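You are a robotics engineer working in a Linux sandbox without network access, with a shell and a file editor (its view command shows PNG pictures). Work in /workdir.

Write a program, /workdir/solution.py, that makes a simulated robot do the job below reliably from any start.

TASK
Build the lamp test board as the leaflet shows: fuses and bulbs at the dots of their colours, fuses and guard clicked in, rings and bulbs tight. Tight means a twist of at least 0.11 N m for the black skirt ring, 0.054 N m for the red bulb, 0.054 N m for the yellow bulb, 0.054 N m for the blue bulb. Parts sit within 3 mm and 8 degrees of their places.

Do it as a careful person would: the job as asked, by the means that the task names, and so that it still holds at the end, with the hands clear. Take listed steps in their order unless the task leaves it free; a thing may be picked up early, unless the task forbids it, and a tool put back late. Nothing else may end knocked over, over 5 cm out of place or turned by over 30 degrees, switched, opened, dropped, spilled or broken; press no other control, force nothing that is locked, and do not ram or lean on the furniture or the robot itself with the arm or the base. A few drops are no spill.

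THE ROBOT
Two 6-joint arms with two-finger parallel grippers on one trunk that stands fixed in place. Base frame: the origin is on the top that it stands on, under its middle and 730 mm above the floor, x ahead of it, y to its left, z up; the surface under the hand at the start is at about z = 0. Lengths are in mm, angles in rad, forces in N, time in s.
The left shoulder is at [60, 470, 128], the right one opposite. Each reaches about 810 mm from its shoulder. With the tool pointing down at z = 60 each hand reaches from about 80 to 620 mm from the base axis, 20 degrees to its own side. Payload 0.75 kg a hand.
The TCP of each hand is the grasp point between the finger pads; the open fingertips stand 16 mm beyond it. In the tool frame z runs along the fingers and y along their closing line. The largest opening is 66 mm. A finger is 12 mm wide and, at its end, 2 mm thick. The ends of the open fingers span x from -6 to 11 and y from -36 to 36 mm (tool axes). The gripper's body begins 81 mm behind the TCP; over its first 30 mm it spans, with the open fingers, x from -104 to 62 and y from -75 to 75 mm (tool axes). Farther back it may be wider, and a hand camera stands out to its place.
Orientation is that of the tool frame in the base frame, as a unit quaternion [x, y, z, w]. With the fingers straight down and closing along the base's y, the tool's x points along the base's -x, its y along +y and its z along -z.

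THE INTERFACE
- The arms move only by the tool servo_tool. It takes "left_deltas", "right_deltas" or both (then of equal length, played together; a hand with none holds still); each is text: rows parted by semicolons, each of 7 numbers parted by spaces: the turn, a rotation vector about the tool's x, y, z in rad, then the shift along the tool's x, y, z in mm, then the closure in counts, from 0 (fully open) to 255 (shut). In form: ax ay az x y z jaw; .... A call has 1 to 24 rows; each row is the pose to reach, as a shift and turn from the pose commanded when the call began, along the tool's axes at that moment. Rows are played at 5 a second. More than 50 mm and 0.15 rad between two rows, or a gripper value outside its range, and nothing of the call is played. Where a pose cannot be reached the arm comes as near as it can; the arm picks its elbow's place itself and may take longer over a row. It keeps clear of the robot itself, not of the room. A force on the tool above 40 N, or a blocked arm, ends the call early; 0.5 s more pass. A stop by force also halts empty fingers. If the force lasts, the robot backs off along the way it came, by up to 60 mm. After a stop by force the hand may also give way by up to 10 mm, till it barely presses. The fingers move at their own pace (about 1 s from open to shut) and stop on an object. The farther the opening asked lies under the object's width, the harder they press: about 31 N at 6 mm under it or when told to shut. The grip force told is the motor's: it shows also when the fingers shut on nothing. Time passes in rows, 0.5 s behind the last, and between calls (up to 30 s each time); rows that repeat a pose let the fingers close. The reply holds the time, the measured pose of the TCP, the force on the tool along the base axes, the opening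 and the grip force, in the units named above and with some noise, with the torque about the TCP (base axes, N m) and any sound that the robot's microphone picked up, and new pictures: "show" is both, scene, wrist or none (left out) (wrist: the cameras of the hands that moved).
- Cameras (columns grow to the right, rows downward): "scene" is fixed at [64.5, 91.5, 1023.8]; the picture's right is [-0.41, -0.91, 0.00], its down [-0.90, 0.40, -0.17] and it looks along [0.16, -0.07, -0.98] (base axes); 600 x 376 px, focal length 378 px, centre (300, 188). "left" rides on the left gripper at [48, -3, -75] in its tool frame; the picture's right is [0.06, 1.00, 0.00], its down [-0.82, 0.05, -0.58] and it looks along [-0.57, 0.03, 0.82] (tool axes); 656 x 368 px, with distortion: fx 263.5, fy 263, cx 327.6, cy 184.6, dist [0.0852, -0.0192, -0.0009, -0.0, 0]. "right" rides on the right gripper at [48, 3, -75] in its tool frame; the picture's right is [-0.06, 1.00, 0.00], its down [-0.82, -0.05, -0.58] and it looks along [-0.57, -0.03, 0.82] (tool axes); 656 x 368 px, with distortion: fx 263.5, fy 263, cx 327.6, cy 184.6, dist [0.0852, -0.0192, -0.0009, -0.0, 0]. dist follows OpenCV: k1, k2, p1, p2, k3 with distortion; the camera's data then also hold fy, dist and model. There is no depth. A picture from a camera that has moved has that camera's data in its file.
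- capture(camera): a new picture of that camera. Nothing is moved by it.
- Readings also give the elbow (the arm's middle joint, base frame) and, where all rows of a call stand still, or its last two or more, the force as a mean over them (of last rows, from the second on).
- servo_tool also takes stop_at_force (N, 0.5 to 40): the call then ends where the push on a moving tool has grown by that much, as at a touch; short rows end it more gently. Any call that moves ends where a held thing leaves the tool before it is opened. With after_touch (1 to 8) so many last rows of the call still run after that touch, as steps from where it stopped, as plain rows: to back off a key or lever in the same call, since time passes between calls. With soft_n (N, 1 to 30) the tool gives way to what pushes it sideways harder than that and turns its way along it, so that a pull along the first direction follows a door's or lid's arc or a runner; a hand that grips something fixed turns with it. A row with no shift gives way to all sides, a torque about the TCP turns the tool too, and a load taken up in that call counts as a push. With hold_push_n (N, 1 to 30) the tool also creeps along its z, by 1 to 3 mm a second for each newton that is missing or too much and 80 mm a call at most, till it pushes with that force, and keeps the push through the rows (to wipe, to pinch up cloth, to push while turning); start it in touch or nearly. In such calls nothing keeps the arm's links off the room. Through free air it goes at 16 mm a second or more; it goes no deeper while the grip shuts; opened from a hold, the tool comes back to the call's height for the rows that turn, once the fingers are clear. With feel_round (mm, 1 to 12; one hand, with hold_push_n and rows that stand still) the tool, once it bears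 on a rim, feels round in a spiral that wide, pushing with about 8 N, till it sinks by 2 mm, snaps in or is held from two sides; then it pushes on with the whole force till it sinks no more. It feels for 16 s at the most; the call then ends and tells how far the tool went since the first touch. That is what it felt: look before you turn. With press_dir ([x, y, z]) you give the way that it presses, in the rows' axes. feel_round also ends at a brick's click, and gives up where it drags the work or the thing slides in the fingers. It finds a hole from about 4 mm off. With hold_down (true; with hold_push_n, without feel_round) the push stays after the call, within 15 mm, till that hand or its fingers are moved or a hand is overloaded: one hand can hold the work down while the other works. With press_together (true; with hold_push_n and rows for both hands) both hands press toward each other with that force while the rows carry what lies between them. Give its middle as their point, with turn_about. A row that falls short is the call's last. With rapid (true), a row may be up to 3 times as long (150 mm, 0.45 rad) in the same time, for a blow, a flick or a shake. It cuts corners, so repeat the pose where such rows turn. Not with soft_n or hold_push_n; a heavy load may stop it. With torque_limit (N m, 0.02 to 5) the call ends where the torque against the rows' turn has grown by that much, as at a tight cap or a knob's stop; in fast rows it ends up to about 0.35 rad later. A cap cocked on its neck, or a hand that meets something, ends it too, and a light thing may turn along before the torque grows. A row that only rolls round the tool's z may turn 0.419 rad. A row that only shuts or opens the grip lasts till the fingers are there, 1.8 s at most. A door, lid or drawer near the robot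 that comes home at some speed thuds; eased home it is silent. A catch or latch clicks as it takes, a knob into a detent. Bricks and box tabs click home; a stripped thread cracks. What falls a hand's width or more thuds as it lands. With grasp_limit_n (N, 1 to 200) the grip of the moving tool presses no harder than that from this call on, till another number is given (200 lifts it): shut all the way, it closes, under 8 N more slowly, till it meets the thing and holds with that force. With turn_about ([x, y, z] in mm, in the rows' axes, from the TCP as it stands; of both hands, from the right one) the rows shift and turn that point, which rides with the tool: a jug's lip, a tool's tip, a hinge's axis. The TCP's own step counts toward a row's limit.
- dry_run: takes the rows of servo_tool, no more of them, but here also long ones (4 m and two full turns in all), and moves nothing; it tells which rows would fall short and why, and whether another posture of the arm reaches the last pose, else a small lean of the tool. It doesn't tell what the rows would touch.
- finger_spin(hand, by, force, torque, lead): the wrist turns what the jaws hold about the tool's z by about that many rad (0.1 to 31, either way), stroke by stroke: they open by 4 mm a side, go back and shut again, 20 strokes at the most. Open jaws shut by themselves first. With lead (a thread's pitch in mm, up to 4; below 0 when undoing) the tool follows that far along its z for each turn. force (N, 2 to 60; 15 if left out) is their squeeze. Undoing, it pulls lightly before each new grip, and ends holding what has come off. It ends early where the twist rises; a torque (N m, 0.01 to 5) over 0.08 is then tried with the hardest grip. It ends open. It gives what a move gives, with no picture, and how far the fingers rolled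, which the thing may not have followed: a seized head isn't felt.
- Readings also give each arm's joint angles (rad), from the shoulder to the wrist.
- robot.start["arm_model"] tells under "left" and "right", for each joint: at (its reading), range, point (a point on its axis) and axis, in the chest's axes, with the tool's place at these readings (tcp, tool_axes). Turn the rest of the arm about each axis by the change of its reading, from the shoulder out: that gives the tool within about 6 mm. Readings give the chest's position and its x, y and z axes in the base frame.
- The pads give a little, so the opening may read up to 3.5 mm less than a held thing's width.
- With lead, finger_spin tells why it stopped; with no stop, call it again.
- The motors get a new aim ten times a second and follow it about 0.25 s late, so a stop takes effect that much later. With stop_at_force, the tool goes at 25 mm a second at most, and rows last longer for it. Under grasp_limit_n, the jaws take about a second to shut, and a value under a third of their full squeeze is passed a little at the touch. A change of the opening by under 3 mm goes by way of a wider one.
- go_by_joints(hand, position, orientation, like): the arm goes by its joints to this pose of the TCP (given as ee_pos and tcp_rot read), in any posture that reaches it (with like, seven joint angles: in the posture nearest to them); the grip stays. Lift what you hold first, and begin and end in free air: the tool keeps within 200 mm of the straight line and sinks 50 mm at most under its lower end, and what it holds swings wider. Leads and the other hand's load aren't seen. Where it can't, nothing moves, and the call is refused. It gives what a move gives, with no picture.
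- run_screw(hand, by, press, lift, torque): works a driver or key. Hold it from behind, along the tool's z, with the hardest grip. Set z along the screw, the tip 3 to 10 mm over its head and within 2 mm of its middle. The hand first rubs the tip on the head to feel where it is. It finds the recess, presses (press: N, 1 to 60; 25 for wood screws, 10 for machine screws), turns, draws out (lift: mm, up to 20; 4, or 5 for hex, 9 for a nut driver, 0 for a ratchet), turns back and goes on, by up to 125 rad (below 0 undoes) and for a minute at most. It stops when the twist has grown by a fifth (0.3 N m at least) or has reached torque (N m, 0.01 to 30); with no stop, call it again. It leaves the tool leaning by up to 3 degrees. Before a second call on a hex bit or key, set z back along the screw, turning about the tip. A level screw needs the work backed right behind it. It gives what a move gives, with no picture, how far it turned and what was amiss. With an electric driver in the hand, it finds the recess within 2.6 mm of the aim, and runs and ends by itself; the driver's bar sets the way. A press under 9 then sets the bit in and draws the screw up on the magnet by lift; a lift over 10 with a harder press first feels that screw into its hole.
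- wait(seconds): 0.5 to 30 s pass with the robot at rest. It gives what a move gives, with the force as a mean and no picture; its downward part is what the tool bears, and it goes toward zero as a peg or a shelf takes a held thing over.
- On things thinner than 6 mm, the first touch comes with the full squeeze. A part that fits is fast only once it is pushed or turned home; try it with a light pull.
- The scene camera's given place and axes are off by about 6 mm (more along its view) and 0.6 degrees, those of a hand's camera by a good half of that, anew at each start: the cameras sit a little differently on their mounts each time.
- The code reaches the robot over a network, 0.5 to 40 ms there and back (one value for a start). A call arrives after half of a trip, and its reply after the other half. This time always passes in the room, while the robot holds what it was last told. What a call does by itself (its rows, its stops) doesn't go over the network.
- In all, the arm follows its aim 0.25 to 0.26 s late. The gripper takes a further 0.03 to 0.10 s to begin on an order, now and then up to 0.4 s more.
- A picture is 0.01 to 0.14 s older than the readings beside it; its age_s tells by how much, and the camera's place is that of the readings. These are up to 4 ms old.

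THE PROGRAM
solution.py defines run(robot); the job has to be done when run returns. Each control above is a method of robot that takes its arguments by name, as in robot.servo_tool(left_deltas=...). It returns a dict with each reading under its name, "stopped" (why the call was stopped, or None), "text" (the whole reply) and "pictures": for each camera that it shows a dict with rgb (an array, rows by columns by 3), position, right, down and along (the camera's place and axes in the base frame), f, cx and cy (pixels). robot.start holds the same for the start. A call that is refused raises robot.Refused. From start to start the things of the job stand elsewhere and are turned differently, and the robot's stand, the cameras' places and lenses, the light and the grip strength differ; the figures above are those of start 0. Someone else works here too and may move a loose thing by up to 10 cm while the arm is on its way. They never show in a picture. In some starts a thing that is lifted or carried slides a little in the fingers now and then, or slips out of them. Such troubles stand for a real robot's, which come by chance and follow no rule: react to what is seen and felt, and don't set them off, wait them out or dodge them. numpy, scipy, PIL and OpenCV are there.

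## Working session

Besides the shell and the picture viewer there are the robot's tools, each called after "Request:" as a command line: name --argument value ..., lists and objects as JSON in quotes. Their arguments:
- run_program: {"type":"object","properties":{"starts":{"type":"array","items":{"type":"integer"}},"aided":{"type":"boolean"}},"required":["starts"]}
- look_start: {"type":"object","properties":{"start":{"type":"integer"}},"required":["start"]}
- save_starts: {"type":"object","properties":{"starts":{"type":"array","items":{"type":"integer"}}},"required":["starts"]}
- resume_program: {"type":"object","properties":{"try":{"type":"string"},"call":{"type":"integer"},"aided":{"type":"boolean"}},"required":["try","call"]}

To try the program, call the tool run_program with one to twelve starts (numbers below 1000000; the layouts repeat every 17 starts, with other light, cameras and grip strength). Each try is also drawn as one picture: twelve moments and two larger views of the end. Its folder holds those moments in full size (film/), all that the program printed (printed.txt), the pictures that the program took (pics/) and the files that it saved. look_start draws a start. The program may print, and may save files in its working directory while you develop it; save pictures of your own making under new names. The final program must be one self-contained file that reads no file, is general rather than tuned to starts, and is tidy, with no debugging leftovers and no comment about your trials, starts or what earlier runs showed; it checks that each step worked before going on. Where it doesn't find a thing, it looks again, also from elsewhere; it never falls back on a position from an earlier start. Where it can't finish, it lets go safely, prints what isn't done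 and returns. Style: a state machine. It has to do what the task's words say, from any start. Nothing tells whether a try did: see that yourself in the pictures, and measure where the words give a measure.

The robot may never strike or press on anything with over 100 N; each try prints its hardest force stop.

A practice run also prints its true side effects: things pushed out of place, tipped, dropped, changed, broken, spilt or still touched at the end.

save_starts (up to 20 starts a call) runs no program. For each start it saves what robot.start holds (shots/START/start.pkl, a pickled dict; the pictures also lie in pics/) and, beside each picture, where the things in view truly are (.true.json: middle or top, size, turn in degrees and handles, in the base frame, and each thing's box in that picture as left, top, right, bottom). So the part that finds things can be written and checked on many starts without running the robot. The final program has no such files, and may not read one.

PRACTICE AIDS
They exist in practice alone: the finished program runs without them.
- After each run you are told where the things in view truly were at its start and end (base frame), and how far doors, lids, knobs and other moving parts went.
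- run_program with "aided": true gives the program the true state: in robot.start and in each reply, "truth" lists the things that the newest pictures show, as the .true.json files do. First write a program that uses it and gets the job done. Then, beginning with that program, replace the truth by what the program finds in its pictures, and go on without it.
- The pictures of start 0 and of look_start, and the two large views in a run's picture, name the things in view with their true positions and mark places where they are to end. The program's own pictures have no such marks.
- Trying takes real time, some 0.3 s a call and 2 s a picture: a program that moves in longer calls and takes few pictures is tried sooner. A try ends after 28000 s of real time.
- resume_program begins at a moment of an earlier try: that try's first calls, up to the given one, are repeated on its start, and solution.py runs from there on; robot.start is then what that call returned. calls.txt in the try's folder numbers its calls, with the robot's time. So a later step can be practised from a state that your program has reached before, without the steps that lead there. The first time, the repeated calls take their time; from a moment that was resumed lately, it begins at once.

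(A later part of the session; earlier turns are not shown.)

```bash
cd /workdir && cat src/g_parts.py
```

```text
from f_room import *

# ---------------------------------------------------------------- the parts

LEANING = np.array([6, 6, 6, 0.2, 0.2, 0.3])  # how far a part that does not lie flat may be from a guess
PAINTS = {"red": unit([1, -0.8, -0.3]), "yellow": unit([0.4, 0.6, -1]), "blue": unit([-1, 0, 1])}
PALER = unit([-0.5, 0, 1])  # than wood
NEAR_AND_FAR = ((8, 4, 2.5), (20, 8, 4, 2.5))  # pixels within which a fit seeks edges, round by round


def best_of(fits):
    return max(fits, key=lambda fit: fit.score)


def likely(fit, score):
    return fit.score > score and fit.share > 0.5


def lean_cost(pitch):
    return 4 * pitch ** 2 + 0.5 * abs(pitch)


class Thread:
    """How a part is screwed on: mm a turn, turns, the twist that is tight, the squeeze for it and the seat's play in rad."""

    def __init__(self, pitch, turns, tight, squeeze, play):
        self.pitch, self.angle, self.squeeze, self.play = pitch, 2 * np.pi * turns, squeeze, play
        self.limit = tight + 0.03

    def advance(self, turned):
        return self.pitch * np.clip(turned, 0, self.angle) / (2 * np.pi)


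class Kind:
    """A sort of part: its shape, its looks, how it is gripped and where it belongs. Its z is up once it is fitted."""

    period = np.pi  # it looks the same when turned by this much about z; None if it is round
    rests = ((np.eye(4), 1),)  # how it may lie on the table, and at how many headings to try each
    spread = np.array([5, 5, 1.2, 0.008, 0.008, 0.3])  # how far its pose may be from such a guess
    held_spread = np.array([2, 1, 2, 0.02, 0.06, 0.06])  # the same in the fingers, in the tool's axes
    swings = (-0.24, -0.12, 0.12, 0.24)  # turns by which a fit may be stuck beside the true heading
    floats = False  # whether it is found at any height, as on a rack
    pitches = (0, 0.15, -0.15, 0.3, -0.3, 0.45, -0.45)  # by which the fingers may lean when they hold it
    rack = 0.0  # how far a wooden rack, which looks like bare table, may reach round where it is found
    sunk = -np.inf  # up to which height its seat hides it
    stances = None  # the ways it may point, if a look from above does not tell
    thread = None
    clicks = False

    def symmetries(self):
        """The turns that leave the part as it is."""
        return [spin(angle) for angle in np.arange(0, 6.28, self.period or np.pi / 12)]

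    def turned_like(self, T, other):
        """The pose that looks like T and is turned most like the other."""
        angle = heading(T[:3, :3].T @ other[:3, 0])
        return T @ spin(angle - wrap(angle, self.period) if self.period else angle)

    def grip(self, angle=0.0, pitch=0.0, along=0.0):
        """The part's pose in the tool's axes."""
        return shift(0.5 if self.thread else 2.0, 0, self.depth) @ inverse(pointing_down(self.handle + along * X, angle, pitch))

    def grips(self):
        """The ways to hold the part, each with a cost."""
        return [(lean_cost(pitch), self.grip(angle, pitch))
                for pitch in self.pitches for angle in np.arange(0, self.period or 0.1, np.pi / 12)]

    def end_grips(self):
        """Ways to draw the part out from where the fingers find no room at its middle."""
        return []

    def outlines(self, view, local, above):
        """Masks of the part's tell-tale patch in a picture, and of a band round it."""
        inner, outer = np.zeros((2, view.rows, view.columns), np.uint8)
        corners = apply(local, np.maximum(self.patch, (-np.inf, -np.inf, above)))
        view.cover(inner, corners, 0)
        view.cover(outer, corners, 2 + int(1000 / length(corners.mean(0))))
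        return inner > 0, outer > inner

    def fit(self, view, guess, spread=None, reaches=(8, 4, 2.5), hidden=None, axes=np.eye(3), above=-np.inf):
        """Fits the part near a pose; the fit's score tells from 0 to 1 how well the picture bears it out."""
        def edges_for(eye):
            edges = self.edges(eye)
            return edges[edges.points[:, 2] > above]

        pivot = pose(axes, apply(guess, self.middle))
        local, back = inverse(view.camera) @ pivot, inverse(pivot) @ guess
        hidden, spread = view.hidden if hidden is None else hidden, self.spread if spread is None else spread
        fit = Fit(view, edges_for, lambda values: local @ step_pose(values) @ back, spread, reaches, hidden)
        fit.pose, fit.score = view.camera @ fit.local, 0.0
        if fit.support > 0.3 and abs(fit.values[2]) < 2.5 * spread[2] + 2:
            cue = self.cue_in(view)
            inner, outer = (cue[mask & (hidden == 0)] for mask in self.outlines(view, fit.local, above))
            contrast = inner.sum() / max(len(inner), 1) - 0.5 * outer.sum() / max(len(outer), 1)
            fit.score = fit.support * float(np.clip(contrast / self.contrast, 0, 1))
        return fit

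    def polish(self, view, fit, hidden, spread=None):
        """The best of the fits that begin turned, nearer and farther than this one."""
        for starts in ([(angle, 0) for angle in self.swings], [(0, share) for share in (-0.04, 0, 0.04)]):
            middle = apply(fit.pose, self.middle)
            sight = middle - view.camera[:3, 3]
            guesses = [shift(*middle + share * sight * self.floats) @ spin(angle) @ shift(*-middle) @ fit.pose for angle, share in starts]
            fit = best_of([fit] + [self.fit(view, guess, spread, (5, 2.5), hidden) for guess in guesses])
        return fit

    def refit(self, view, guess, hidden):
        """Fits the part from near by, where it was seen from afar. It may lean on something."""
        middle = apply(guess, self.middle)
        first = best_of(self.fit(view, guess, None, reaches, hidden) for reaches in NEAR_AND_FAR)
        best = best_of([self.polish(view, first, hidden)] + self.seek(view, hidden, middle))
        if best.score < 0.8:
            first = best_of(self.fit(view, T, LEANING, reaches, hidden) for T in (guess, best.pose) for reaches in NEAR_AND_FAR)
            leaning = self.polish(view, first, hidden, LEANING)
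            if leaning.score > best.score + 0.1:
                return leaning
        return best

    def cue_in(self, view):
        if self.name not in view.cues:
            view.cues[self.name] = self.cue(view)
        return view.cues[self.name]

    def spots(self, view, rest, hidden):
        """Places, with a heading, where a picture shows a patch of the part's colour and size."""
        cell, height, eye = self.half[1] / 4, apply(rest, self.middle)[2], view.camera[:3, 3]
        steps = np.arange(-1.6, 1.6, cell / (eye[2] - height)) * (eye[2] - height)
        places = np.stack(np.meshgrid(eye[0] + steps, eye[1] + steps, [height], indexing="ij"), -1)[:, :, 0]
        pixels = view.project(places)
        shown = view.shows(pixels, hidden).astype(np.float32)
        cue = shown * view.sample(self.cue_in(view).astype(np.float32), pixels)
        steps = np.arange(-1, 1.001, 1 / (self.half[0] // cell + 6)) * (self.half[0] // cell + 6) * cell
        offsets = np.stack(np.meshgrid(steps, steps, [0], indexing="ij"), -1)[:, :, 0]
        headings, scores = np.arange(0, np.pi, np.pi / 24 if self.half[0] > self.half[1] else np.pi), []
        for angle in headings:
            along, across = np.abs(offsets @ level(angle)), offsets @ level(angle + np.pi / 2)
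            radius = np.hypot(np.maximum(along - self.half[0] + self.half[1], 0), across) / self.half[1]
            inner, outer = ((mask / mask.sum()).astype(np.float32) for mask in (radius < 1, abs(radius - 2) < 0.35))
            scores.append(cv2.filter2D(cue, -1, inner) / np.maximum(cv2.filter2D(shown, -1, inner), 0.8)
                          - cv2.filter2D(cue, -1, outer) / np.maximum(cv2.filter2D(shown, -1, outer), 0.1))
        score = np.max(scores, 0)
        peaks = np.argwhere((score > 0.3) & (score == cv2.dilate(score, np.ones((11, 11)))))
        found = []
        for i, j in sorted(peaks, key=lambda peak: -score[tuple(peak)]):
            if len(found) < 8 and all(length(places[i, j] - other) > self.half[0] for other, _ in found):
                found.append((places[i, j], headings[np.argmax([layer[i, j] for layer in scores])]))
        return found

    def fit_any_way(self, view, rest, place, angle, tries, hidden=None):
        """The best of the fits that begin at several headings."""
        span = self.period if self.period and tilt(rest) < 0.1 else 2 * np.pi
        centred = shift(*-apply(rest, self.middle)) @ rest
        reach = np.clip(round(130 * self.half[1] / length(place - view.camera[:3, 3])), 6, 20)
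        return best_of(self.fit(view, shift(*place) @ spin(angle + span * k / tries) @ centred, None, (reach, 4, 2.5), hidden)
                       for k in range(tries))

    def first_fits(self, view, hidden, rests, near=None):
        return [self.fit_any_way(view, rest, place, angle, tries, hidden) for rest, tries in rests
                for place, angle in self.spots(view, rest, hidden) if near is None or length((place - near)[:2]) < 30]

    def seek(self, view, hidden, near=None):
        """Fits of all that looks like this part in a picture, or near a place in it."""
        fits = [self.polish(view, fit, hidden) for fit in self.first_fits(view, hidden, self.rests, near) if likely(fit, 0.4)]
        return [fit for fit in fits if likely(fit, 0.5)]

    def seek_fallen(self, view, hidden):
        """The same for a part that may also lie on the base or lean on something."""
        rests = [(raised(rest, height), tries) for rest, tries in self.rests for height in (0, BOARD_TOP + 1)]
        fits = sorted((fit for fit in self.first_fits(view, hidden, rests) if likely(fit, 0.3)), key=lambda fit: -fit.score)
        return [fit for fit in (self.refit(view, fit.pose, hidden) for fit in fits[:4]) if likely(fit, 0.5)]


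class Fuse(Kind):
    middle, half, contrast = 0 * Z, (7, 7), 0.65
    corners = lathe((5.1, -19), (5.1, 19))[:, ::-1]
    patch = lathe((4.6, -9), (4.6, 9))[:, ::-1]
    rests = ((shift(0, 0, 11), 10),)
    spread = np.array([5, 5, 5, 0.012, 0.012, 0.3])
    held_spread = np.array([2, 1, 1.5, 0.02, 0.02, 0.06])
    handle, depth, width = 0 * Z, 12.0, 10.0
    seat_height, entry, clicks = 31.0, 5.0, True
    end_play = 1.0
    rack, floats = 65.0, True

    def __init__(self, colour):
        self.colour, self.name = colour, f"{colour} fuse"

    def symmetries(self):
        return [pose(turn(X * roll)) @ flip for roll in (0, 0.12, -0.12) for flip in super().symmetries()]

    def grips(self):
        return [(lean_cost(pitch), self.grip(0, pitch)) for pitch in self.pitches]

    def end_grips(self):
        return [(lean_cost(pitch), self.grip(0, pitch, 18.5)) for pitch in self.pitches[:3]]

    def cue(self, view):
        return view.painted(self.colour)

    def edges(self, eye):
        paint = PAINTS[self.colour]
        edges = [flanks(eye, -8.5 * X, 8.5 * X, 4.85, paint, 1.2)]
        for end in (-1, 1):
            band, cap = (circle(end * x * X, radius, count=24, axes=(Y, Z)) for x, radius in ((9.3, 4.85), (18.85, 4.9)))
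            band = band[facing(band, eye, 0.2)]
            edges += [Edges(band.points, band.along, -end * X, paint), cap[facing(cap, eye, 0.2) | (eye[0] * end > 25)],
                      flanks(eye, end * 10 * X, end * 18 * X, 4.97, ANY, 1.5, 0.35)]
        return joined(edges)


class Guard(Kind):
    name = "clear guard"
    middle, half, contrast = 11 * Z, (77, 14), 0.5
    corners = patch = np.vstack([box(x, 13, 0, 21.5) for x in (77, 46, 15)])
    handle, depth, width = 14 * Z, 8.0, 26.0
    seat_height, entry, clicks = 18.5, 15.0, True
    end_play = 3.0

    def grips(self):
        return [(lean_cost(pitch) + abs(along) / 40, self.grip(0, pitch, along))
                for pitch in self.pitches for along in (0, 20, -20, 40, -40)]

    def cue(self, view):
        warmth = (view.tone[..., 1] ** 2 - view.tone[..., 2] ** 2) / (view.value + 10)
        wooden = (view.wooden() & (view.hidden == 0)).astype(np.float32)
        usual = cv2.blur(warmth * wooden, (161, 161)) / (cv2.blur(wooden, (161, 161)) + 1e-3)
        return (cv2.blur(warmth, (3, 3)) < 0.75 * usual) & (view.saturation > 0.17) & (np.abs(view.hue - 20) < 20)

    def edges(self, eye):
        return box_rim(eye, (-77, -13, 0), (77, 13, 20.7), unit([-0.2, -0.6, 1]), 2.0, 0.4)


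class Foot(Kind):
    name = "cream foot"
    middle, half, contrast = 10 * Z, (22, 22), 0.65
    corners = patch = np.vstack([box(29, 20, 0, 7.5), lathe((17.8, 23.8))])
    rests = ((np.eye(4), 8),)
    handle, depth, width = 17 * Z, 10.0, 35.5
    seat_height, entry = 19.0, 7.0

    def cue(self, view):
        return (view.saturation < 0.33) & (view.value > 85) & ((np.abs(view.hue - 50) < 26) | (view.value > 240))

    def edges(self, eye):
        plate = joined([box_rim(eye, (-28.87, -19.83, 0), (28.87, 19.83, 7.5), unit([0, 0.5, 1]))]
                       + [circle((x, 0, 7.5), 2.6, -BRIGHT, 14) for x in (-23.45, 23.45)])
        outer, inner = circle(Z * 23.5, 17.2, ANY, 48, 0.6), circle(Z * 23.3, 15.7, -BRIGHT, 48)
        collar = joined([outer, inner[facing(inner, eye)]])
        return joined([beside(plate, eye, 19, 0, 24), collar[np.abs(collar.points[:, 0]) > 6.5]])


class Shell(Kind):
    name = "brass shell"
    middle, half, contrast = 16 * Z, (14, 14), 0.6
    patch = lathe((14.2, 0), (14.2, 25))
    corners = np.vstack([patch, box(3, 17.7, 10, 15)])
    rests = ((np.eye(4), 6),)
    handle, depth, width = 21 * Z, 12.0, 28.5
    seat_height, entry, sunk = 27.0, 16.0, 17.0

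    def grips(self):
        """Best between the lugs, with one of them in sight."""
        return [(cost + 2 * (abs(grip[1, 1]) - 0.55) ** 2 + (abs(grip[1, 1]) > 0.8), grip) for cost, grip in super().grips()]

    def polish(self, view, fit, hidden, spread=None):
        """Turns the fit so that the lugs lie where the picture is more golden than beside them."""
        band = joined([circle(15 * Z, radius, count=120) for radius in (15.5, 16.2, 16.9)])
        points = beside(band, inverse(fit.local)[:3, 3], 14.8, 0, 25).points
        pixels = view.image_of(apply(fit.local, points))
        colours = view.sample(view.rgb, pixels).astype(float)
        gold = colours @ (-0.5, 1, -0.5) / (colours[:, 0] + 20)
        angles = np.radians(np.arange(-90, 90, 3))
        apart = np.abs(wrap(np.arctan2(-points[:, 0], points[:, 1]) - angles[:, None], np.pi))
        on, off = (mask & view.shows(pixels, hidden) for mask in (apart < 0.15, np.abs(apart - 0.35) < 0.12))
        rise = on @ gold / np.maximum(on.sum(1), 1) - off @ gold / np.maximum(off.sum(1), 1)
        angle = angles[np.argmax(rise * np.sqrt(np.minimum(on.sum(1), off.sum(1)).clip(0, 20)))]
        return self.fit(view, fit.pose @ spin(angle), spread, (4, 2.5), hidden)

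    def cue(self, view):
        golden = (np.abs(view.hue - 47) < 17) & ((view.saturation > 0.35) | (view.value > 240))
        return golden | ((np.abs(view.hue - 30) < 14) & (view.saturation > 0.73))

    def edges(self, eye):
        foot = circle(Z * 0.8, 14.3, ANY, 40, 0.6)
        lugs = joined([box_rim(eye, (-2.9, low, 10), (2.9, high, 15), ANY, 1.0, 1.0)
                       for low, high in ((14, 17.7), (-17.7, -14))])
        return joined([circle(Z * 24.8, 14.2, ANY, 48), circle(Z * 24.8, 13.3, ANY, 48, 0.6),
                       flanks(eye, 2 * Z, 24 * Z, 14.2, weight=0.6), foot[facing(foot, eye, 0.1)],
                       beside(lugs, eye, 14.8, 0, 25)])


class Ring(Kind):
    name, period = "black ring", None
    middle, half, contrast = 16 * Z, (20, 20), 0.5
    corners = patch = lathe((22, 0), (21.2, 27))
    handle, depth, width = 19 * Z, 9.0, 42.5
    seat_height, entry = 33.0, 10.0
    thread = Thread(pitch=2.0, turns=2.0, tight=0.11, squeeze=18.0, play=0.0)

    def cue(self, view):
        return (view.saturation * view.value < 32) & (view.value < 135)

    def edges(self, eye):
        foot, far, near = (circle(Z * 2.5, 21.9, -BRIGHT, 48), circle(Z * 27.2, 20.9, -unit([1, 0.2, -0.3]), 64),
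                           circle(Z * 27.2, 20.9, ANY, 64))
        return joined([far[~facing(far, eye)], near[facing(near, eye)], circle(Z * 27.2, 16.8, ANY, 48),
                       flanks(eye, 2 * Z, 26 * Z, 21.3, -BRIGHT, weight=0.6), foot[facing(foot, eye, 0.1)]])


class Bulb(Kind):
    period = None
    middle, half, contrast = 50.5 * Z, (20, 20), 0.75
    patch = lathe(*((22.3 * np.cos(angle), 50.5 + 22.3 * np.sin(angle)) for angle in np.linspace(-1.3, 1.3, 7)))
    corners = np.vstack([patch, lathe((8, 0), (13.3, 6))])
    rests = ((shift(0, 0, 3), 1), (shift(0, 0, 12) @ pose(turn(Y * np.radians(78))), 12))
    spread = np.array([5, 5, 4, 0.02, 0.02, 0.3])
    handle, depth, width = middle, 8.0, 44.0
    pitches = Kind.pitches + (0.6, -0.6, 0.75, -0.75)
    seat_height, entry, sunk = 35.5, 11.0, 27.0
    rack, floats = 75.0, True
    stances = np.array([turn(level(2.4 * k) * (k ** 0.5 / 60 + k / 3500)) for k in range(4000)])  # from upright to lying
    thread = Thread(pitch=3.6, turns=1.5, tight=0.054, squeeze=12.0, play=0.16)

    def __init__(self, colour):
        self.colour, self.name = colour, f"{colour} bulb"

    def cue(self, view):
        return view.painted(self.colour)

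    def edges(self, eye):
        paint = PAINTS[self.colour]
        ball, hem = ball_rim(eye, self.middle, 22.15, paint, 64), circle(Z * 30, 13.7, count=48)
        hem = hem[facing(hem, eye, 0.15)]
        neck = joined([Edges(hem.points, hem.along, Z, paint), flanks(eye, 23 * Z, 29 * Z, 13.2, PALER, 1.0),
                       flanks(eye, 7 * Z, 21 * Z, 12.6, ANY, 2.0, 0.4)])
        sight = unit(eye - neck.points)
        clear = np.linalg.norm(np.cross(self.middle - neck.points, sight), axis=1) > 23.2
        return joined([ball[ball.points[:, 2] > 41], neck[clear | (eye[2] < 30)]])

    def turned_like(self, T, other):
        """A bulb that has stayed in its place keeps its axis, unless it lies with its neck in plain view."""
        step = apply(T, self.middle) - apply(other, self.middle)
        if length(step) > 12 or tilt(T) > 0.8 and tilt(inverse(T) @ other) < 0.4:
            return super().turned_like(T, other)
        return shift(*step) @ other

    def votes(self, view, middle):
        """For each stance, how well a picture shows the paint's hem and the flanks of the white collar below it."""
        eye, axes = view.camera[:3, 3] - middle, self.stances[:, None, :, 2]
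        aside = unit(np.cross(axes, eye))

        def vote(points, inward, change):
            inner, outer = (view.project(middle + points + side * inward) for side in (1.1, -1.1))
            step = np.maximum((view.sample(view.tone, inner) - view.sample(view.tone, outer)) @ change, 0)
            clear = np.clip(np.linalg.norm(np.cross(points, unit(eye - points)), axis=2) - 22.7, 0, 1) * view.shows(outer)
            return (clear * (step / (step + 1.5) - 0.3)).mean(1) / np.maximum(clear.mean(1), 0.7)

        arc, heights = np.linspace(-1.2, 1.2, 13)[:, None], np.linspace(-31, -21.5, 7)[:, None]
        outward = np.cos(arc) * np.cross(aside, axes) + np.sin(arc) * aside
        return (2 * vote(13.7 * outward - 20.5 * axes, unit(axes - outward), PAINTS[self.colour])
                + sum(vote(side * 13.1 * aside + heights * axes, -side * aside, PALER) for side in (-1, 1)))

    def standing(self, middle, votes, axis):
        """The pose with the most votes near this axis that keeps the neck above the table. Nearly upright counts as upright."""
        axes = self.stances[:, :, 2]
        buried = middle[2] - self.middle[2] * axes[:, 2] < -12
        stance = self.stances[np.argmax(votes - 0.5 * np.linalg.norm(axes - axis, axis=1) - 10 * buried)]
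        return pose(stance if tilt(stance) > 0.07 else np.eye(3), middle) @ shift(*-self.middle)
```

```bash
cd /workdir && cat src/h_station.py src/i_plan.py
```

```text
from g_parts import *

# ---------------------------------------------------------------- moving about and looking

PARK = (300, 470, 260)
# For the left hand: x, y, z, yaw and pitch in degrees. The right hand mirrors them.
SURVEY = ((380, 380, 230, 0, -20), (380, 150, 230, 0, -20), (230, 130, 230, 0, -20), (100, 200, 230, -70, -15),
          (200, 330, 230, -20, -20))
SECOND_SURVEY = ((440, 300, 220, 50, 10), (420, 120, 200, -60, 10), (300, 60, 200, 30, -10), (170, 90, 220, -110, -10),
                 (90, 180, 200, -165, 0), (380, 470, 220, -70, 0))
SAFE_HEIGHT = 125.0  # of the tool, above every part of the kit


class Part:
    """One part of the kit. Its pose is None while its place is not known."""

    def __init__(self, kind):
        self.kind, self.pose, self.seat = kind, None, None
        self.wedged = False  # the fingers caught something else along with it
        self.sized_up_at = np.inf  # where it was when it was last seen from the side

    @property
    def middle(self):
        return apply(self.pose, self.kind.middle)


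class Station:
    """The two arms and what is known of the table."""

    def __init__(self, robot, parts):
        self.robot, self.parts = robot, parts
        self.arms = [Arm(robot, name) for name in ("left", "right")]
        self.room = Room()
        self.board = self.first_place = None  # the base's pose, and its corners when the table was surveyed
        self.views, self.sightings, self.finger_fits = [], [], {}
        self.finds = []  # each kind and pose in which a part was found

    def bodies(self, without=None):
        """The corners of the base and of each part whose place is known."""
        if self.board is None:
            return []
        return [apply(self.board, box(*BOARD_HALF, 0, BOARD_TOP))] + self.part_bodies(without)

    def part_bodies(self, without=None):
        return [apply(part.pose, part.kind.corners) for part in self.parts if part.pose is not None and part is not without]

    def free_round(self, places, without=None, caution=1.0):
        """How far places on the table are from the parts, and from the racks on which they may have been found."""
        free = Solids(self.part_bodies(without)).clearances(places)
        for kind, T in self.finds:
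            if kind.rack:
                free = np.minimum(free, np.linalg.norm(places - T[:3, 3], axis=1) - caution * kind.rack)
        return free

    def move_board(self, seen):
        board = shift(*seen[:2, 3], 0) @ spin(heading(seen[:3, 0]))
        for part in self.parts:
            if part.seat is not None:
                part.pose = board @ inverse(self.board) @ part.pose
        self.board = board

    def clearance(self, arm, q, solids, points=None):
        points = apply(arm.chain.tool(q + arm.offsets), hand_points(arm.width) if points is None else points)
        return min(solids.clearances(points).min(), self.room.clearance(points), arm_clearance(arm, q))

    def park(self, arm):
        goal = pointing_down(np.multiply(PARK, [1, arm.side, 1]), 0.0)
        if length(goal[:3, 3] - arm.tool[:3, 3]) > 60:
            q = arm.solve(goal)
            q[5] = np.clip(arm.q[5], -1.6, 1.6)
            self.travel(arm, arm.chain.tool(q + arm.offsets), alone=False)

    def make_way_for(self, arm):
        self.park(next(other for other in self.arms if other is not arm))

    def travel(self, arm, goal, load=None, alone=True):
        """Takes the tool to a pose by the lowest way that is clear. The load's corners are in the tool's axes."""
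        if alone:
            self.make_way_for(arm)
        arm.fix_aim()
        solids, here = Solids(self.bodies()), arm.tool
        points = hand_points(max(arm.width, arm.jaw))
        points = points if load is None else np.vstack([points, load])
        ends = [arm.q, arm.solve(goal)]
        enough = min([20.0] + [self.clearance(arm, q, solids, points) - 2 for q in ends])
        middle = (here[:3, 3] + goal[:3, 3]) / 2
        best = (-np.inf, ends)
        for rise, detour in itertools.product((None, 0, 20, 45, 80, 140), (0, 0.5, 1)):
            stops = list(ends)
            if rise is not None:
                height = max(here[2, 3], goal[2, 3]) + rise
                stops[1:1] = [arm.solve(shift(0, 0, height - T[2, 3]) @ T) for T in (here, goal)]
            if detour:
                half = len(stops) // 2
                q = arm.between(stops[half - 1], stops[half], 0.5)
                aside = ([260, 200 * arm.side, 0] - middle) * [detour, detour, 0]
                stops.insert(half, np.r_[arm.chain.solve(shift(*aside) @ arm.chain.tool(q))[:5], q[5]])
            stops = stops[:1] + [b for a, b in zip(stops, stops[1:]) if length(b - a) > 0.004]
            way = [q for a, b in zip(stops, stops[1:]) for q in arm.straight(a, b)] or ends[1:]
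            least = min(self.clearance(arm, q, solids, points) for q in way)
            if least > best[0] + 2:
                best = (least, way)
            if least >= enough:
                break
        #D if best[0] < 8: log('tight way', best[0], enough, goal[:3, 3])
        arm.follow(best[1])

    def look(self, arm):
        reply = arm.play([arm.aim], show="wrist")
        view = View(reply["pictures"][arm.name], arm.q)
        if arm.width > OPEN - 1 and self.board is None:
            fit = fit_fingers(view, arm.told_mount, OPEN)
            if arm.name not in self.finger_fits or fit.support > self.finger_fits[arm.name].support:
                self.finger_fits[arm.name] = fit
                arm.mount = arm.told_mount @ step_pose(fit.values)
        view.camera = arm.camera_at(view.q)
        hide_fingers(view, arm.mount, arm.width)
        #D event('view', arm=arm.name, q=arm.q, truth=SPY.truth, width=arm.width, camera=view.camera, mount=arm.mount, tool=arm.tool, board=self.board)
        return view

    def viewpoint(self, arm, target, distance, roll, pitch=0.0, slant=0.25, lowest=SAFE_HEIGHT):
        """A tool pose from which the camera sees the target at this slant to the fingers, leaning if it must."""
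        outward = heading(target - arm.chain.shoulder)
        solids = Solids(self.bodies())
        for lean in np.radians([0, 8, -8, 16, -16, 24, 32, -24, 40]):
            T = pose(turn(-level(outward + np.pi / 2) * lean)) @ pointing_down(0 * Z, outward + roll, pitch)
            T[:3, 3] = target - T[:3, :3] @ (arm.mount[:3, 3] + distance * unit([-slant, 0, 1]))
            T[2, 3] = max(T[2, 3], lowest + 70 * abs(np.sin(lean)))
            q = arm.solve(T, 0.04)
            if q is not None and self.clearance(arm, q, solids, hand_points(OPEN)) > 15:
                return T
        return None

    def look_from(self, arm, goal):
        """A picture from this pose, or from as near to it as the arm gets."""
        try:
            self.travel(arm, goal)
        except Trouble:
            arm.retreat(30)
        return self.look(arm)

    def side_views(self, arm, part):
        """Pictures of a part from low down, from those sides where no other part is in the way."""
        solids, target = Solids(self.part_bodies(part)), part.middle * [1, 1, 0.6]
        arm.jaw = OPEN
        for roll in (0.0, 1.8, -1.8, 0.9, -0.9, 2.6, -2.6):
            goal = self.viewpoint(arm, target, 220, roll, 0.1, 1.1, 85)
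            if goal is not None and solids.clearances(np.linspace(target, (goal @ arm.mount)[:3, 3], 25)[3:]).min() > 8:
                yield self.look_from(arm, goal)

    def survey_from(self, arm, goal):
        view = self.look_from(arm, goal)
        self.views.append((arm, view))
        fit = find_board(view)
        if fit is not None:
            self.sightings.append(Sighting(arm, view, fit))

    def rounds(self, spots, arms=None):
        """Each arm with each of these poses to look from."""
        return [(arm, pointing_down((x, y * arm.side, z), np.radians(yaw * arm.side), np.radians(pitch)))
                for arm in arms or self.arms for x, y, z, yaw, pitch in spots]

    def calibrate(self):
        self.board = calibrate(self.arms, self.sightings, [self.finger_fits[arm.name] for arm in self.arms])
        self.first_place = self.bodies()[0]
        for arm, view in self.views:
            view.camera = arm.camera_at(view.q)

    def chart(self):
        #D if not self.views: return
        known = [self.first_place] + [apply(T, kind.corners) for kind, T in self.finds]
        self.room.chart([view for _, view in self.views], lambda view: view.hidden_with(known))

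    def hidden_from_search(self, view, kind):
        """What a search for loose parts passes over: the solid parts that are known, and the base's dots and clips."""
        marks = [lamp_dot(i) + lathe((6, 0)) for i in range(3)] + [box(*BLOCK_HALF, BOARD_TOP, 33) + FUSE_Y * Y] * kind.clicks
        guard = next(part for part in self.parts if isinstance(part.kind, Guard))
        return view.hidden_with(self.part_bodies(guard) + [apply(self.board, mark) for mark in marks])

    def take_stock(self, kind, views, seek, doubted=()):
        """Gives the missing parts of a kind the places on which the pictures agree best."""
        missing = [part for part in self.parts if part.kind is kind and part.pose is None]
        if not missing:
            return
        masks = [self.hidden_from_search(view, kind) for view in views]
        fits = sorted((fit for view, mask in zip(views, masks) for fit in seek(view, mask)), key=lambda fit: -fit.score)
        places, ranked = list(doubted), []
        for fit in fits:
            middle = apply(fit.pose, kind.middle)
            if len(ranked) == 10 or any(length((middle - other)[:2]) < 18 for other in places):
                continue
            places.append(middle)
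            checks = [kind.fit(view, fit.pose, hidden=mask) for view, mask in zip(views, masks)
                      if unit(view.camera[:3, 3] - middle)[2] > 0.55 and view.shows(view.project(middle), mask)]
            scores = [check.score for check in checks if check.share > 0.6]
            remote = np.clip(max(middle[0] - 560, abs(middle[1]) - 450) / 1000, 0, 0.1)
            ranked.append(((sum(scores) + fit.score + 0.5) / (len(scores) + 2) - remote, fit.pose))
        ranked.sort(key=lambda entry: -entry[0])
        #D log('stock', kind.name, *[f'{e:.2f}{truth_error(kind, T)}' for e, T in ranked[:len(missing) + 2]])
        for part, (evidence, T) in zip(missing, ranked):
            if evidence > (0.55 if len(views) > 1 else 0.6):
                part.pose = T
                self.finds.append((kind, T))

    def see_board(self, view, near, held=()):
        """The base's pose as a picture shows it round the point near, or None if it is not where it was."""
        hidden = view.hidden_with(self.part_bodies() + list(held))
        for spread, reaches in (([1.5, 1.5, 0.6, 0.003, 0.003, 0.01], (8, 4, 2.5)), ([6, 6, 0.6, 0.003, 0.003, 0.08], (24, 10, 4, 2.5))):
            fit = fit_board(view, self.board, spread, reaches, hidden, near)
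            #D log('  board', fit.support, fit.count, fit.values[:3], fit.values[3:] * 1000, np.sqrt(np.diag(fit.covariance))[:3])
            if fit.support > 0.75 and fit.count >= 30:
                seen = view.camera @ fit.local
                self.move_board(seen)
                return seen
        return None

    def study_board(self):
        """Looks at the base from many sides with each hand, which tells how the arms truly stand."""
        self.calibrate()
        for arm in self.arms[::-1]:
            middle = apply(self.board, (0, -15, BOARD_TOP))
            nearer = self.board[:3, 0] * np.sign(self.board[:3, 0] @ (arm.chain.shoulder - middle))
            for roll, along, distance, pitch in ((0.0, -30, 190, 0.2), (1.0, 70, 230, -0.25), (2.4, 0, 190, 0.0),
                                                 (1.6, -40, 180, 0.15), (0.0, 50, 260, -0.3), (-1.2, 80, 180, 0.1),
                                                 (-2.3, 20, 240, -0.2), (-1.6, -20, 180, -0.1)):
                goal = self.viewpoint(arm, middle + along * nearer, distance, roll * arm.side, pitch)
                if goal is not None:
                    self.survey_from(arm, goal)
        self.calibrate()
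from h_station import *

# ---------------------------------------------------------------- choosing hand and grip

HOVER = 22.0  # how far above its goal the tool stops to look
STOPOVER_COST = 1.2  # of setting a part down on the way to grip it anew


def opening_for(kind):
    return min(kind.width + 17, OPEN)


def stretch_cost(q):
    """An arm that is nearly straight lands less exactly."""
    return 2 * max(1.4 - q[2], 0) ** 2 + 12 * max(0.95 - q[2], 0) ** 2


def solids_beside(station, part, place):
    """The base and the other parts, but for those that are stacked at this place."""
    board, *others = station.bodies(part)
    return Solids([board] + [body for body in others if length((body.mean(0) - place)[:2]) > 8])


class Plan:
    """Which arm takes a part, how it holds it, and the part's poses when it is taken and when it is let go."""

    def __init__(self, cost=np.inf, arm=None, grip=None, source=None, target=None):
        self.cost, self.arm, self.grip, self.source, self.target = cost, arm, grip, source, target
        self.final = True


class Planner:
    """Finds the cheapest way to take a part to its seat."""

    def __init__(self, station, part, target, barred):
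        self.station, self.part, self.kind, self.target, self.barred = station, part, part.kind, target, barred
        self.solids = solids_beside(station, part, target[:3, 3])
        self.points = hand_points(opening_for(part.kind))

    def cost_at(self, arm, tool, rise):
        """What it costs to work with the tool in this pose, coming from so far above."""
        q, above = arm.solve(tool, 0.06), arm.solve(raised(tool, rise), 0.03)
        if q is None or above is None or apply(tool, self.points)[:, 2].min() < -2.5:
            return np.inf
        if any(other is arm and length(pose_step(inverse(T) @ tool) * [1, 1, 1, 50, 50, 50]) < 15 for other, T in self.barred):
            return np.inf
        room = min(self.station.clearance(arm, angles, self.solids, self.points) for angles in (q, above))
        crowding = 0.03 * max(8 - room, 0) + 0.1 * max(2 - room, 0) ** 2
        return stretch_cost(q) + 0.03 * q[5] ** 2 + 0.5 * (np.pi - tilt(tool)) + crowding

    def best_turn(self, arm, T, grip, rise):
        """The cost and pose of the cheapest of the part's like poses."""
        options = [T @ same for same in self.kind.symmetries()]
        tools = [option @ inverse(grip) for option in options]
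        costs = [self.cost_at(arm, tool, rise) if tool[2, 2] < -0.6 else np.inf for tool in tools]
        return min(costs), options[int(np.argmin(costs))]

    def direct(self, source, targets, grips, limit=np.inf):
        """The cheapest plan, if one costs less than the limit, that takes the part from a pose to one of these."""
        best = Plan(limit)
        for arm in self.station.arms:
            if max(length((T[:3, 3] - arm.chain.shoulder)[:2]) for T in (source, targets[0])) > 740:
                continue
            for cost, grip in grips:
                if cost >= best.cost:
                    continue
                taking, turned = self.best_turn(arm, source, grip, 50)
                for target in targets if cost + taking < best.cost else ():
                    leaving, goal = self.best_turn(arm, target, grip, self.kind.entry + HOVER)
                    if cost + taking + leaving < best.cost:
                        best = Plan(cost + taking + leaving, arm, grip, turned, goal)
        return best

    def stopovers(self):
        """Bare places on the table for the part, the handiest first."""
        room, size = self.station.room, np.linalg.norm(self.kind.corners[:, :2], axis=1).max()
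        places = room.places[::2, ::2][room.bare[::2, ::2] > size]
        free = np.min([self.station.free_round(places, self.part), Solids(self.station.bodies()[:1]).clearances(places),
                       room.at(room.bare, places)], 0)
        spans = np.array([np.linalg.norm((places - arm.chain.shoulder)[:, :2], axis=1) for arm in self.station.arms])
        first, second = (spans[int(T[1, 3] < 0)] for T in (self.part.pose, self.target))
        costs = (np.maximum(first - 520, 0) + np.maximum(second - 520, 0) + 3 * np.maximum(260 - spans.min(0), 0)
                 + 5 * np.maximum(size + 25 - free, 0) + 2 * np.maximum(150 - np.hypot(*places[:, :2].T), 0)
                 + 0.1 * np.linalg.norm(places - self.target[:3, 3], axis=1))
        costs[(free < size + 4) | (first > 680) | (second > 680)] = np.inf
        chosen = []
        while len(chosen) < 4 and costs.min(initial=np.inf) < np.inf:
            chosen.append(places[costs.argmin()])
            costs[np.linalg.norm(places - chosen[-1], axis=1) < 50] = np.inf
        return chosen

    def plan(self):
        kind, source, grips = self.kind, self.part.pose, self.kind.grips()
        best = Plan() if self.part.wedged else self.direct(source, [self.target], grips)
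        for place in self.stopovers() if best.cost > STOPOVER_COST + 0.2 else ():
            spots = [shift(*place[:2], -kind.corners[:, 2].min()) @ spin(angle) for angle in np.arange(0, kind.period or 0.1, np.pi / 3)]
            there = self.direct(source, spots, kind.end_grips() if self.part.wedged else grips, best.cost - STOPOVER_COST)
            if there.arm is not None:
                onward = self.direct(there.target, [self.target], grips, best.cost - STOPOVER_COST - there.cost)
                if onward.arm is not None:
                    there.cost, there.final = there.cost + STOPOVER_COST + onward.cost, False
                    best = there
        return best


class Sweep:
    """The longest clockwise stroke that an arm's last joint can make with open fingers round a seated part."""

    ROLLS = np.linspace(-2.6, 2.6, 21)

    def __init__(self, station, arm, part):
        self.arm, self.first, self.span = arm, 0.0, 0.0
        centre = apply(part.pose, part.kind.handle) + (part.kind.depth - 6) * Z
        if arm.solve(self.tool_at(centre), 0.03) is None:
            return
        solids, points = solids_beside(station, part, centre), hand_points(OPEN)
        postures = [arm.solve(self.tool_at(centre, roll)) for roll in self.ROLLS]
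        free = arm.can_take(postures) & [station.clearance(arm, q, solids, points) > 0 for q in postures]
        for is_free, run in itertools.groupby(zip(free, self.ROLLS), key=lambda pair: pair[0]):
            rolls = [roll for _, roll in run]
            if is_free and rolls[-1] - rolls[0] > self.span:
                self.first, self.span = rolls[0], rolls[-1] - rolls[0]

    def tool_at(self, centre, roll=None):
        """The upright tool at a place, as it stands at the begin of a stroke or at another roll."""
        arm = self.arm
        q = arm.solve(pointing_down(centre, 0.0))
        q[5] = (self.first if roll is None else roll) * arm.chain.sense
        return arm.chain.tool(q + arm.offsets)


def awkwardness(arms, board):
    """By how many mm the worst seat of a base in this pose is too near or too far for the arm that suits it best."""
    def strain(arm, place):
        return max(-arm_clearance(arm, arm.solve(pointing_down(place, 0.0))), POLE_RADIUS + 80 - length(place[:2]),
                   length((place - arm.chain.shoulder)[:2]) - 600)

    places = [(i * LAMP_STEP, LAMP_Y, 125) for i in (-1, 0, 1)] + [(i * FUSE_STEP, FUSE_Y, 60) for i in (-1, 0, 1)]
    return max(min(strain(arm, place) for arm in arms) for place in apply(board, places))


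class Tow:
    """How a hand takes the bare base by its fuse block, and the clear way along which it draws it to a handier place."""

    def __init__(self, station):
        board, solids = station.board, Solids(station.part_bodies())
        rim = apply(board, rectangle(0 * Z, *BOARD_HALF, step=10.0).points)

        def room(way):
            return min(station.free_round(rim + way, caution=0.45).min(), -station.room.at(station.room.depth, rim + way).max())

        least, options = min(10.0, room(0 * Z) - 4), [(awkwardness(station.arms, board), 0 * Z)]
        for angle in np.arange(36) * np.pi / 18:
            for way in itertools.takewhile(lambda way: room(way) > least, np.outer(np.arange(10, 170, 10), level(angle))):
                strain = max(awkwardness(station.arms, shift(*way) @ board), -12)
                options.append((strain + 0.1 * length(way) - 0.2 * min(room(way), 30), way))
        self.way = min(options, key=lambda option: option[0])[1]

        def cost(arm, tool):
            postures = [arm.solve(T, 0.06) for T in (tool, raised(tool, 50), shift(*self.way) @ tool)]
            if any(q is None for q in postures):
                return np.inf
            return max(stretch_cost(q) + 0.03 * q[5] ** 2 - 0.05 * min(station.clearance(arm, q, solids), 20) for q in postures)

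        tools = [board @ pointing_down((x, FUSE_Y, BOARD_TOP + FINGER_END), yaw) for x in (0, 50, -50) for yaw in (0, np.pi)]
        self.arm, self.tool = min(itertools.product(station.arms, tools), key=lambda pair: cost(*pair))
```

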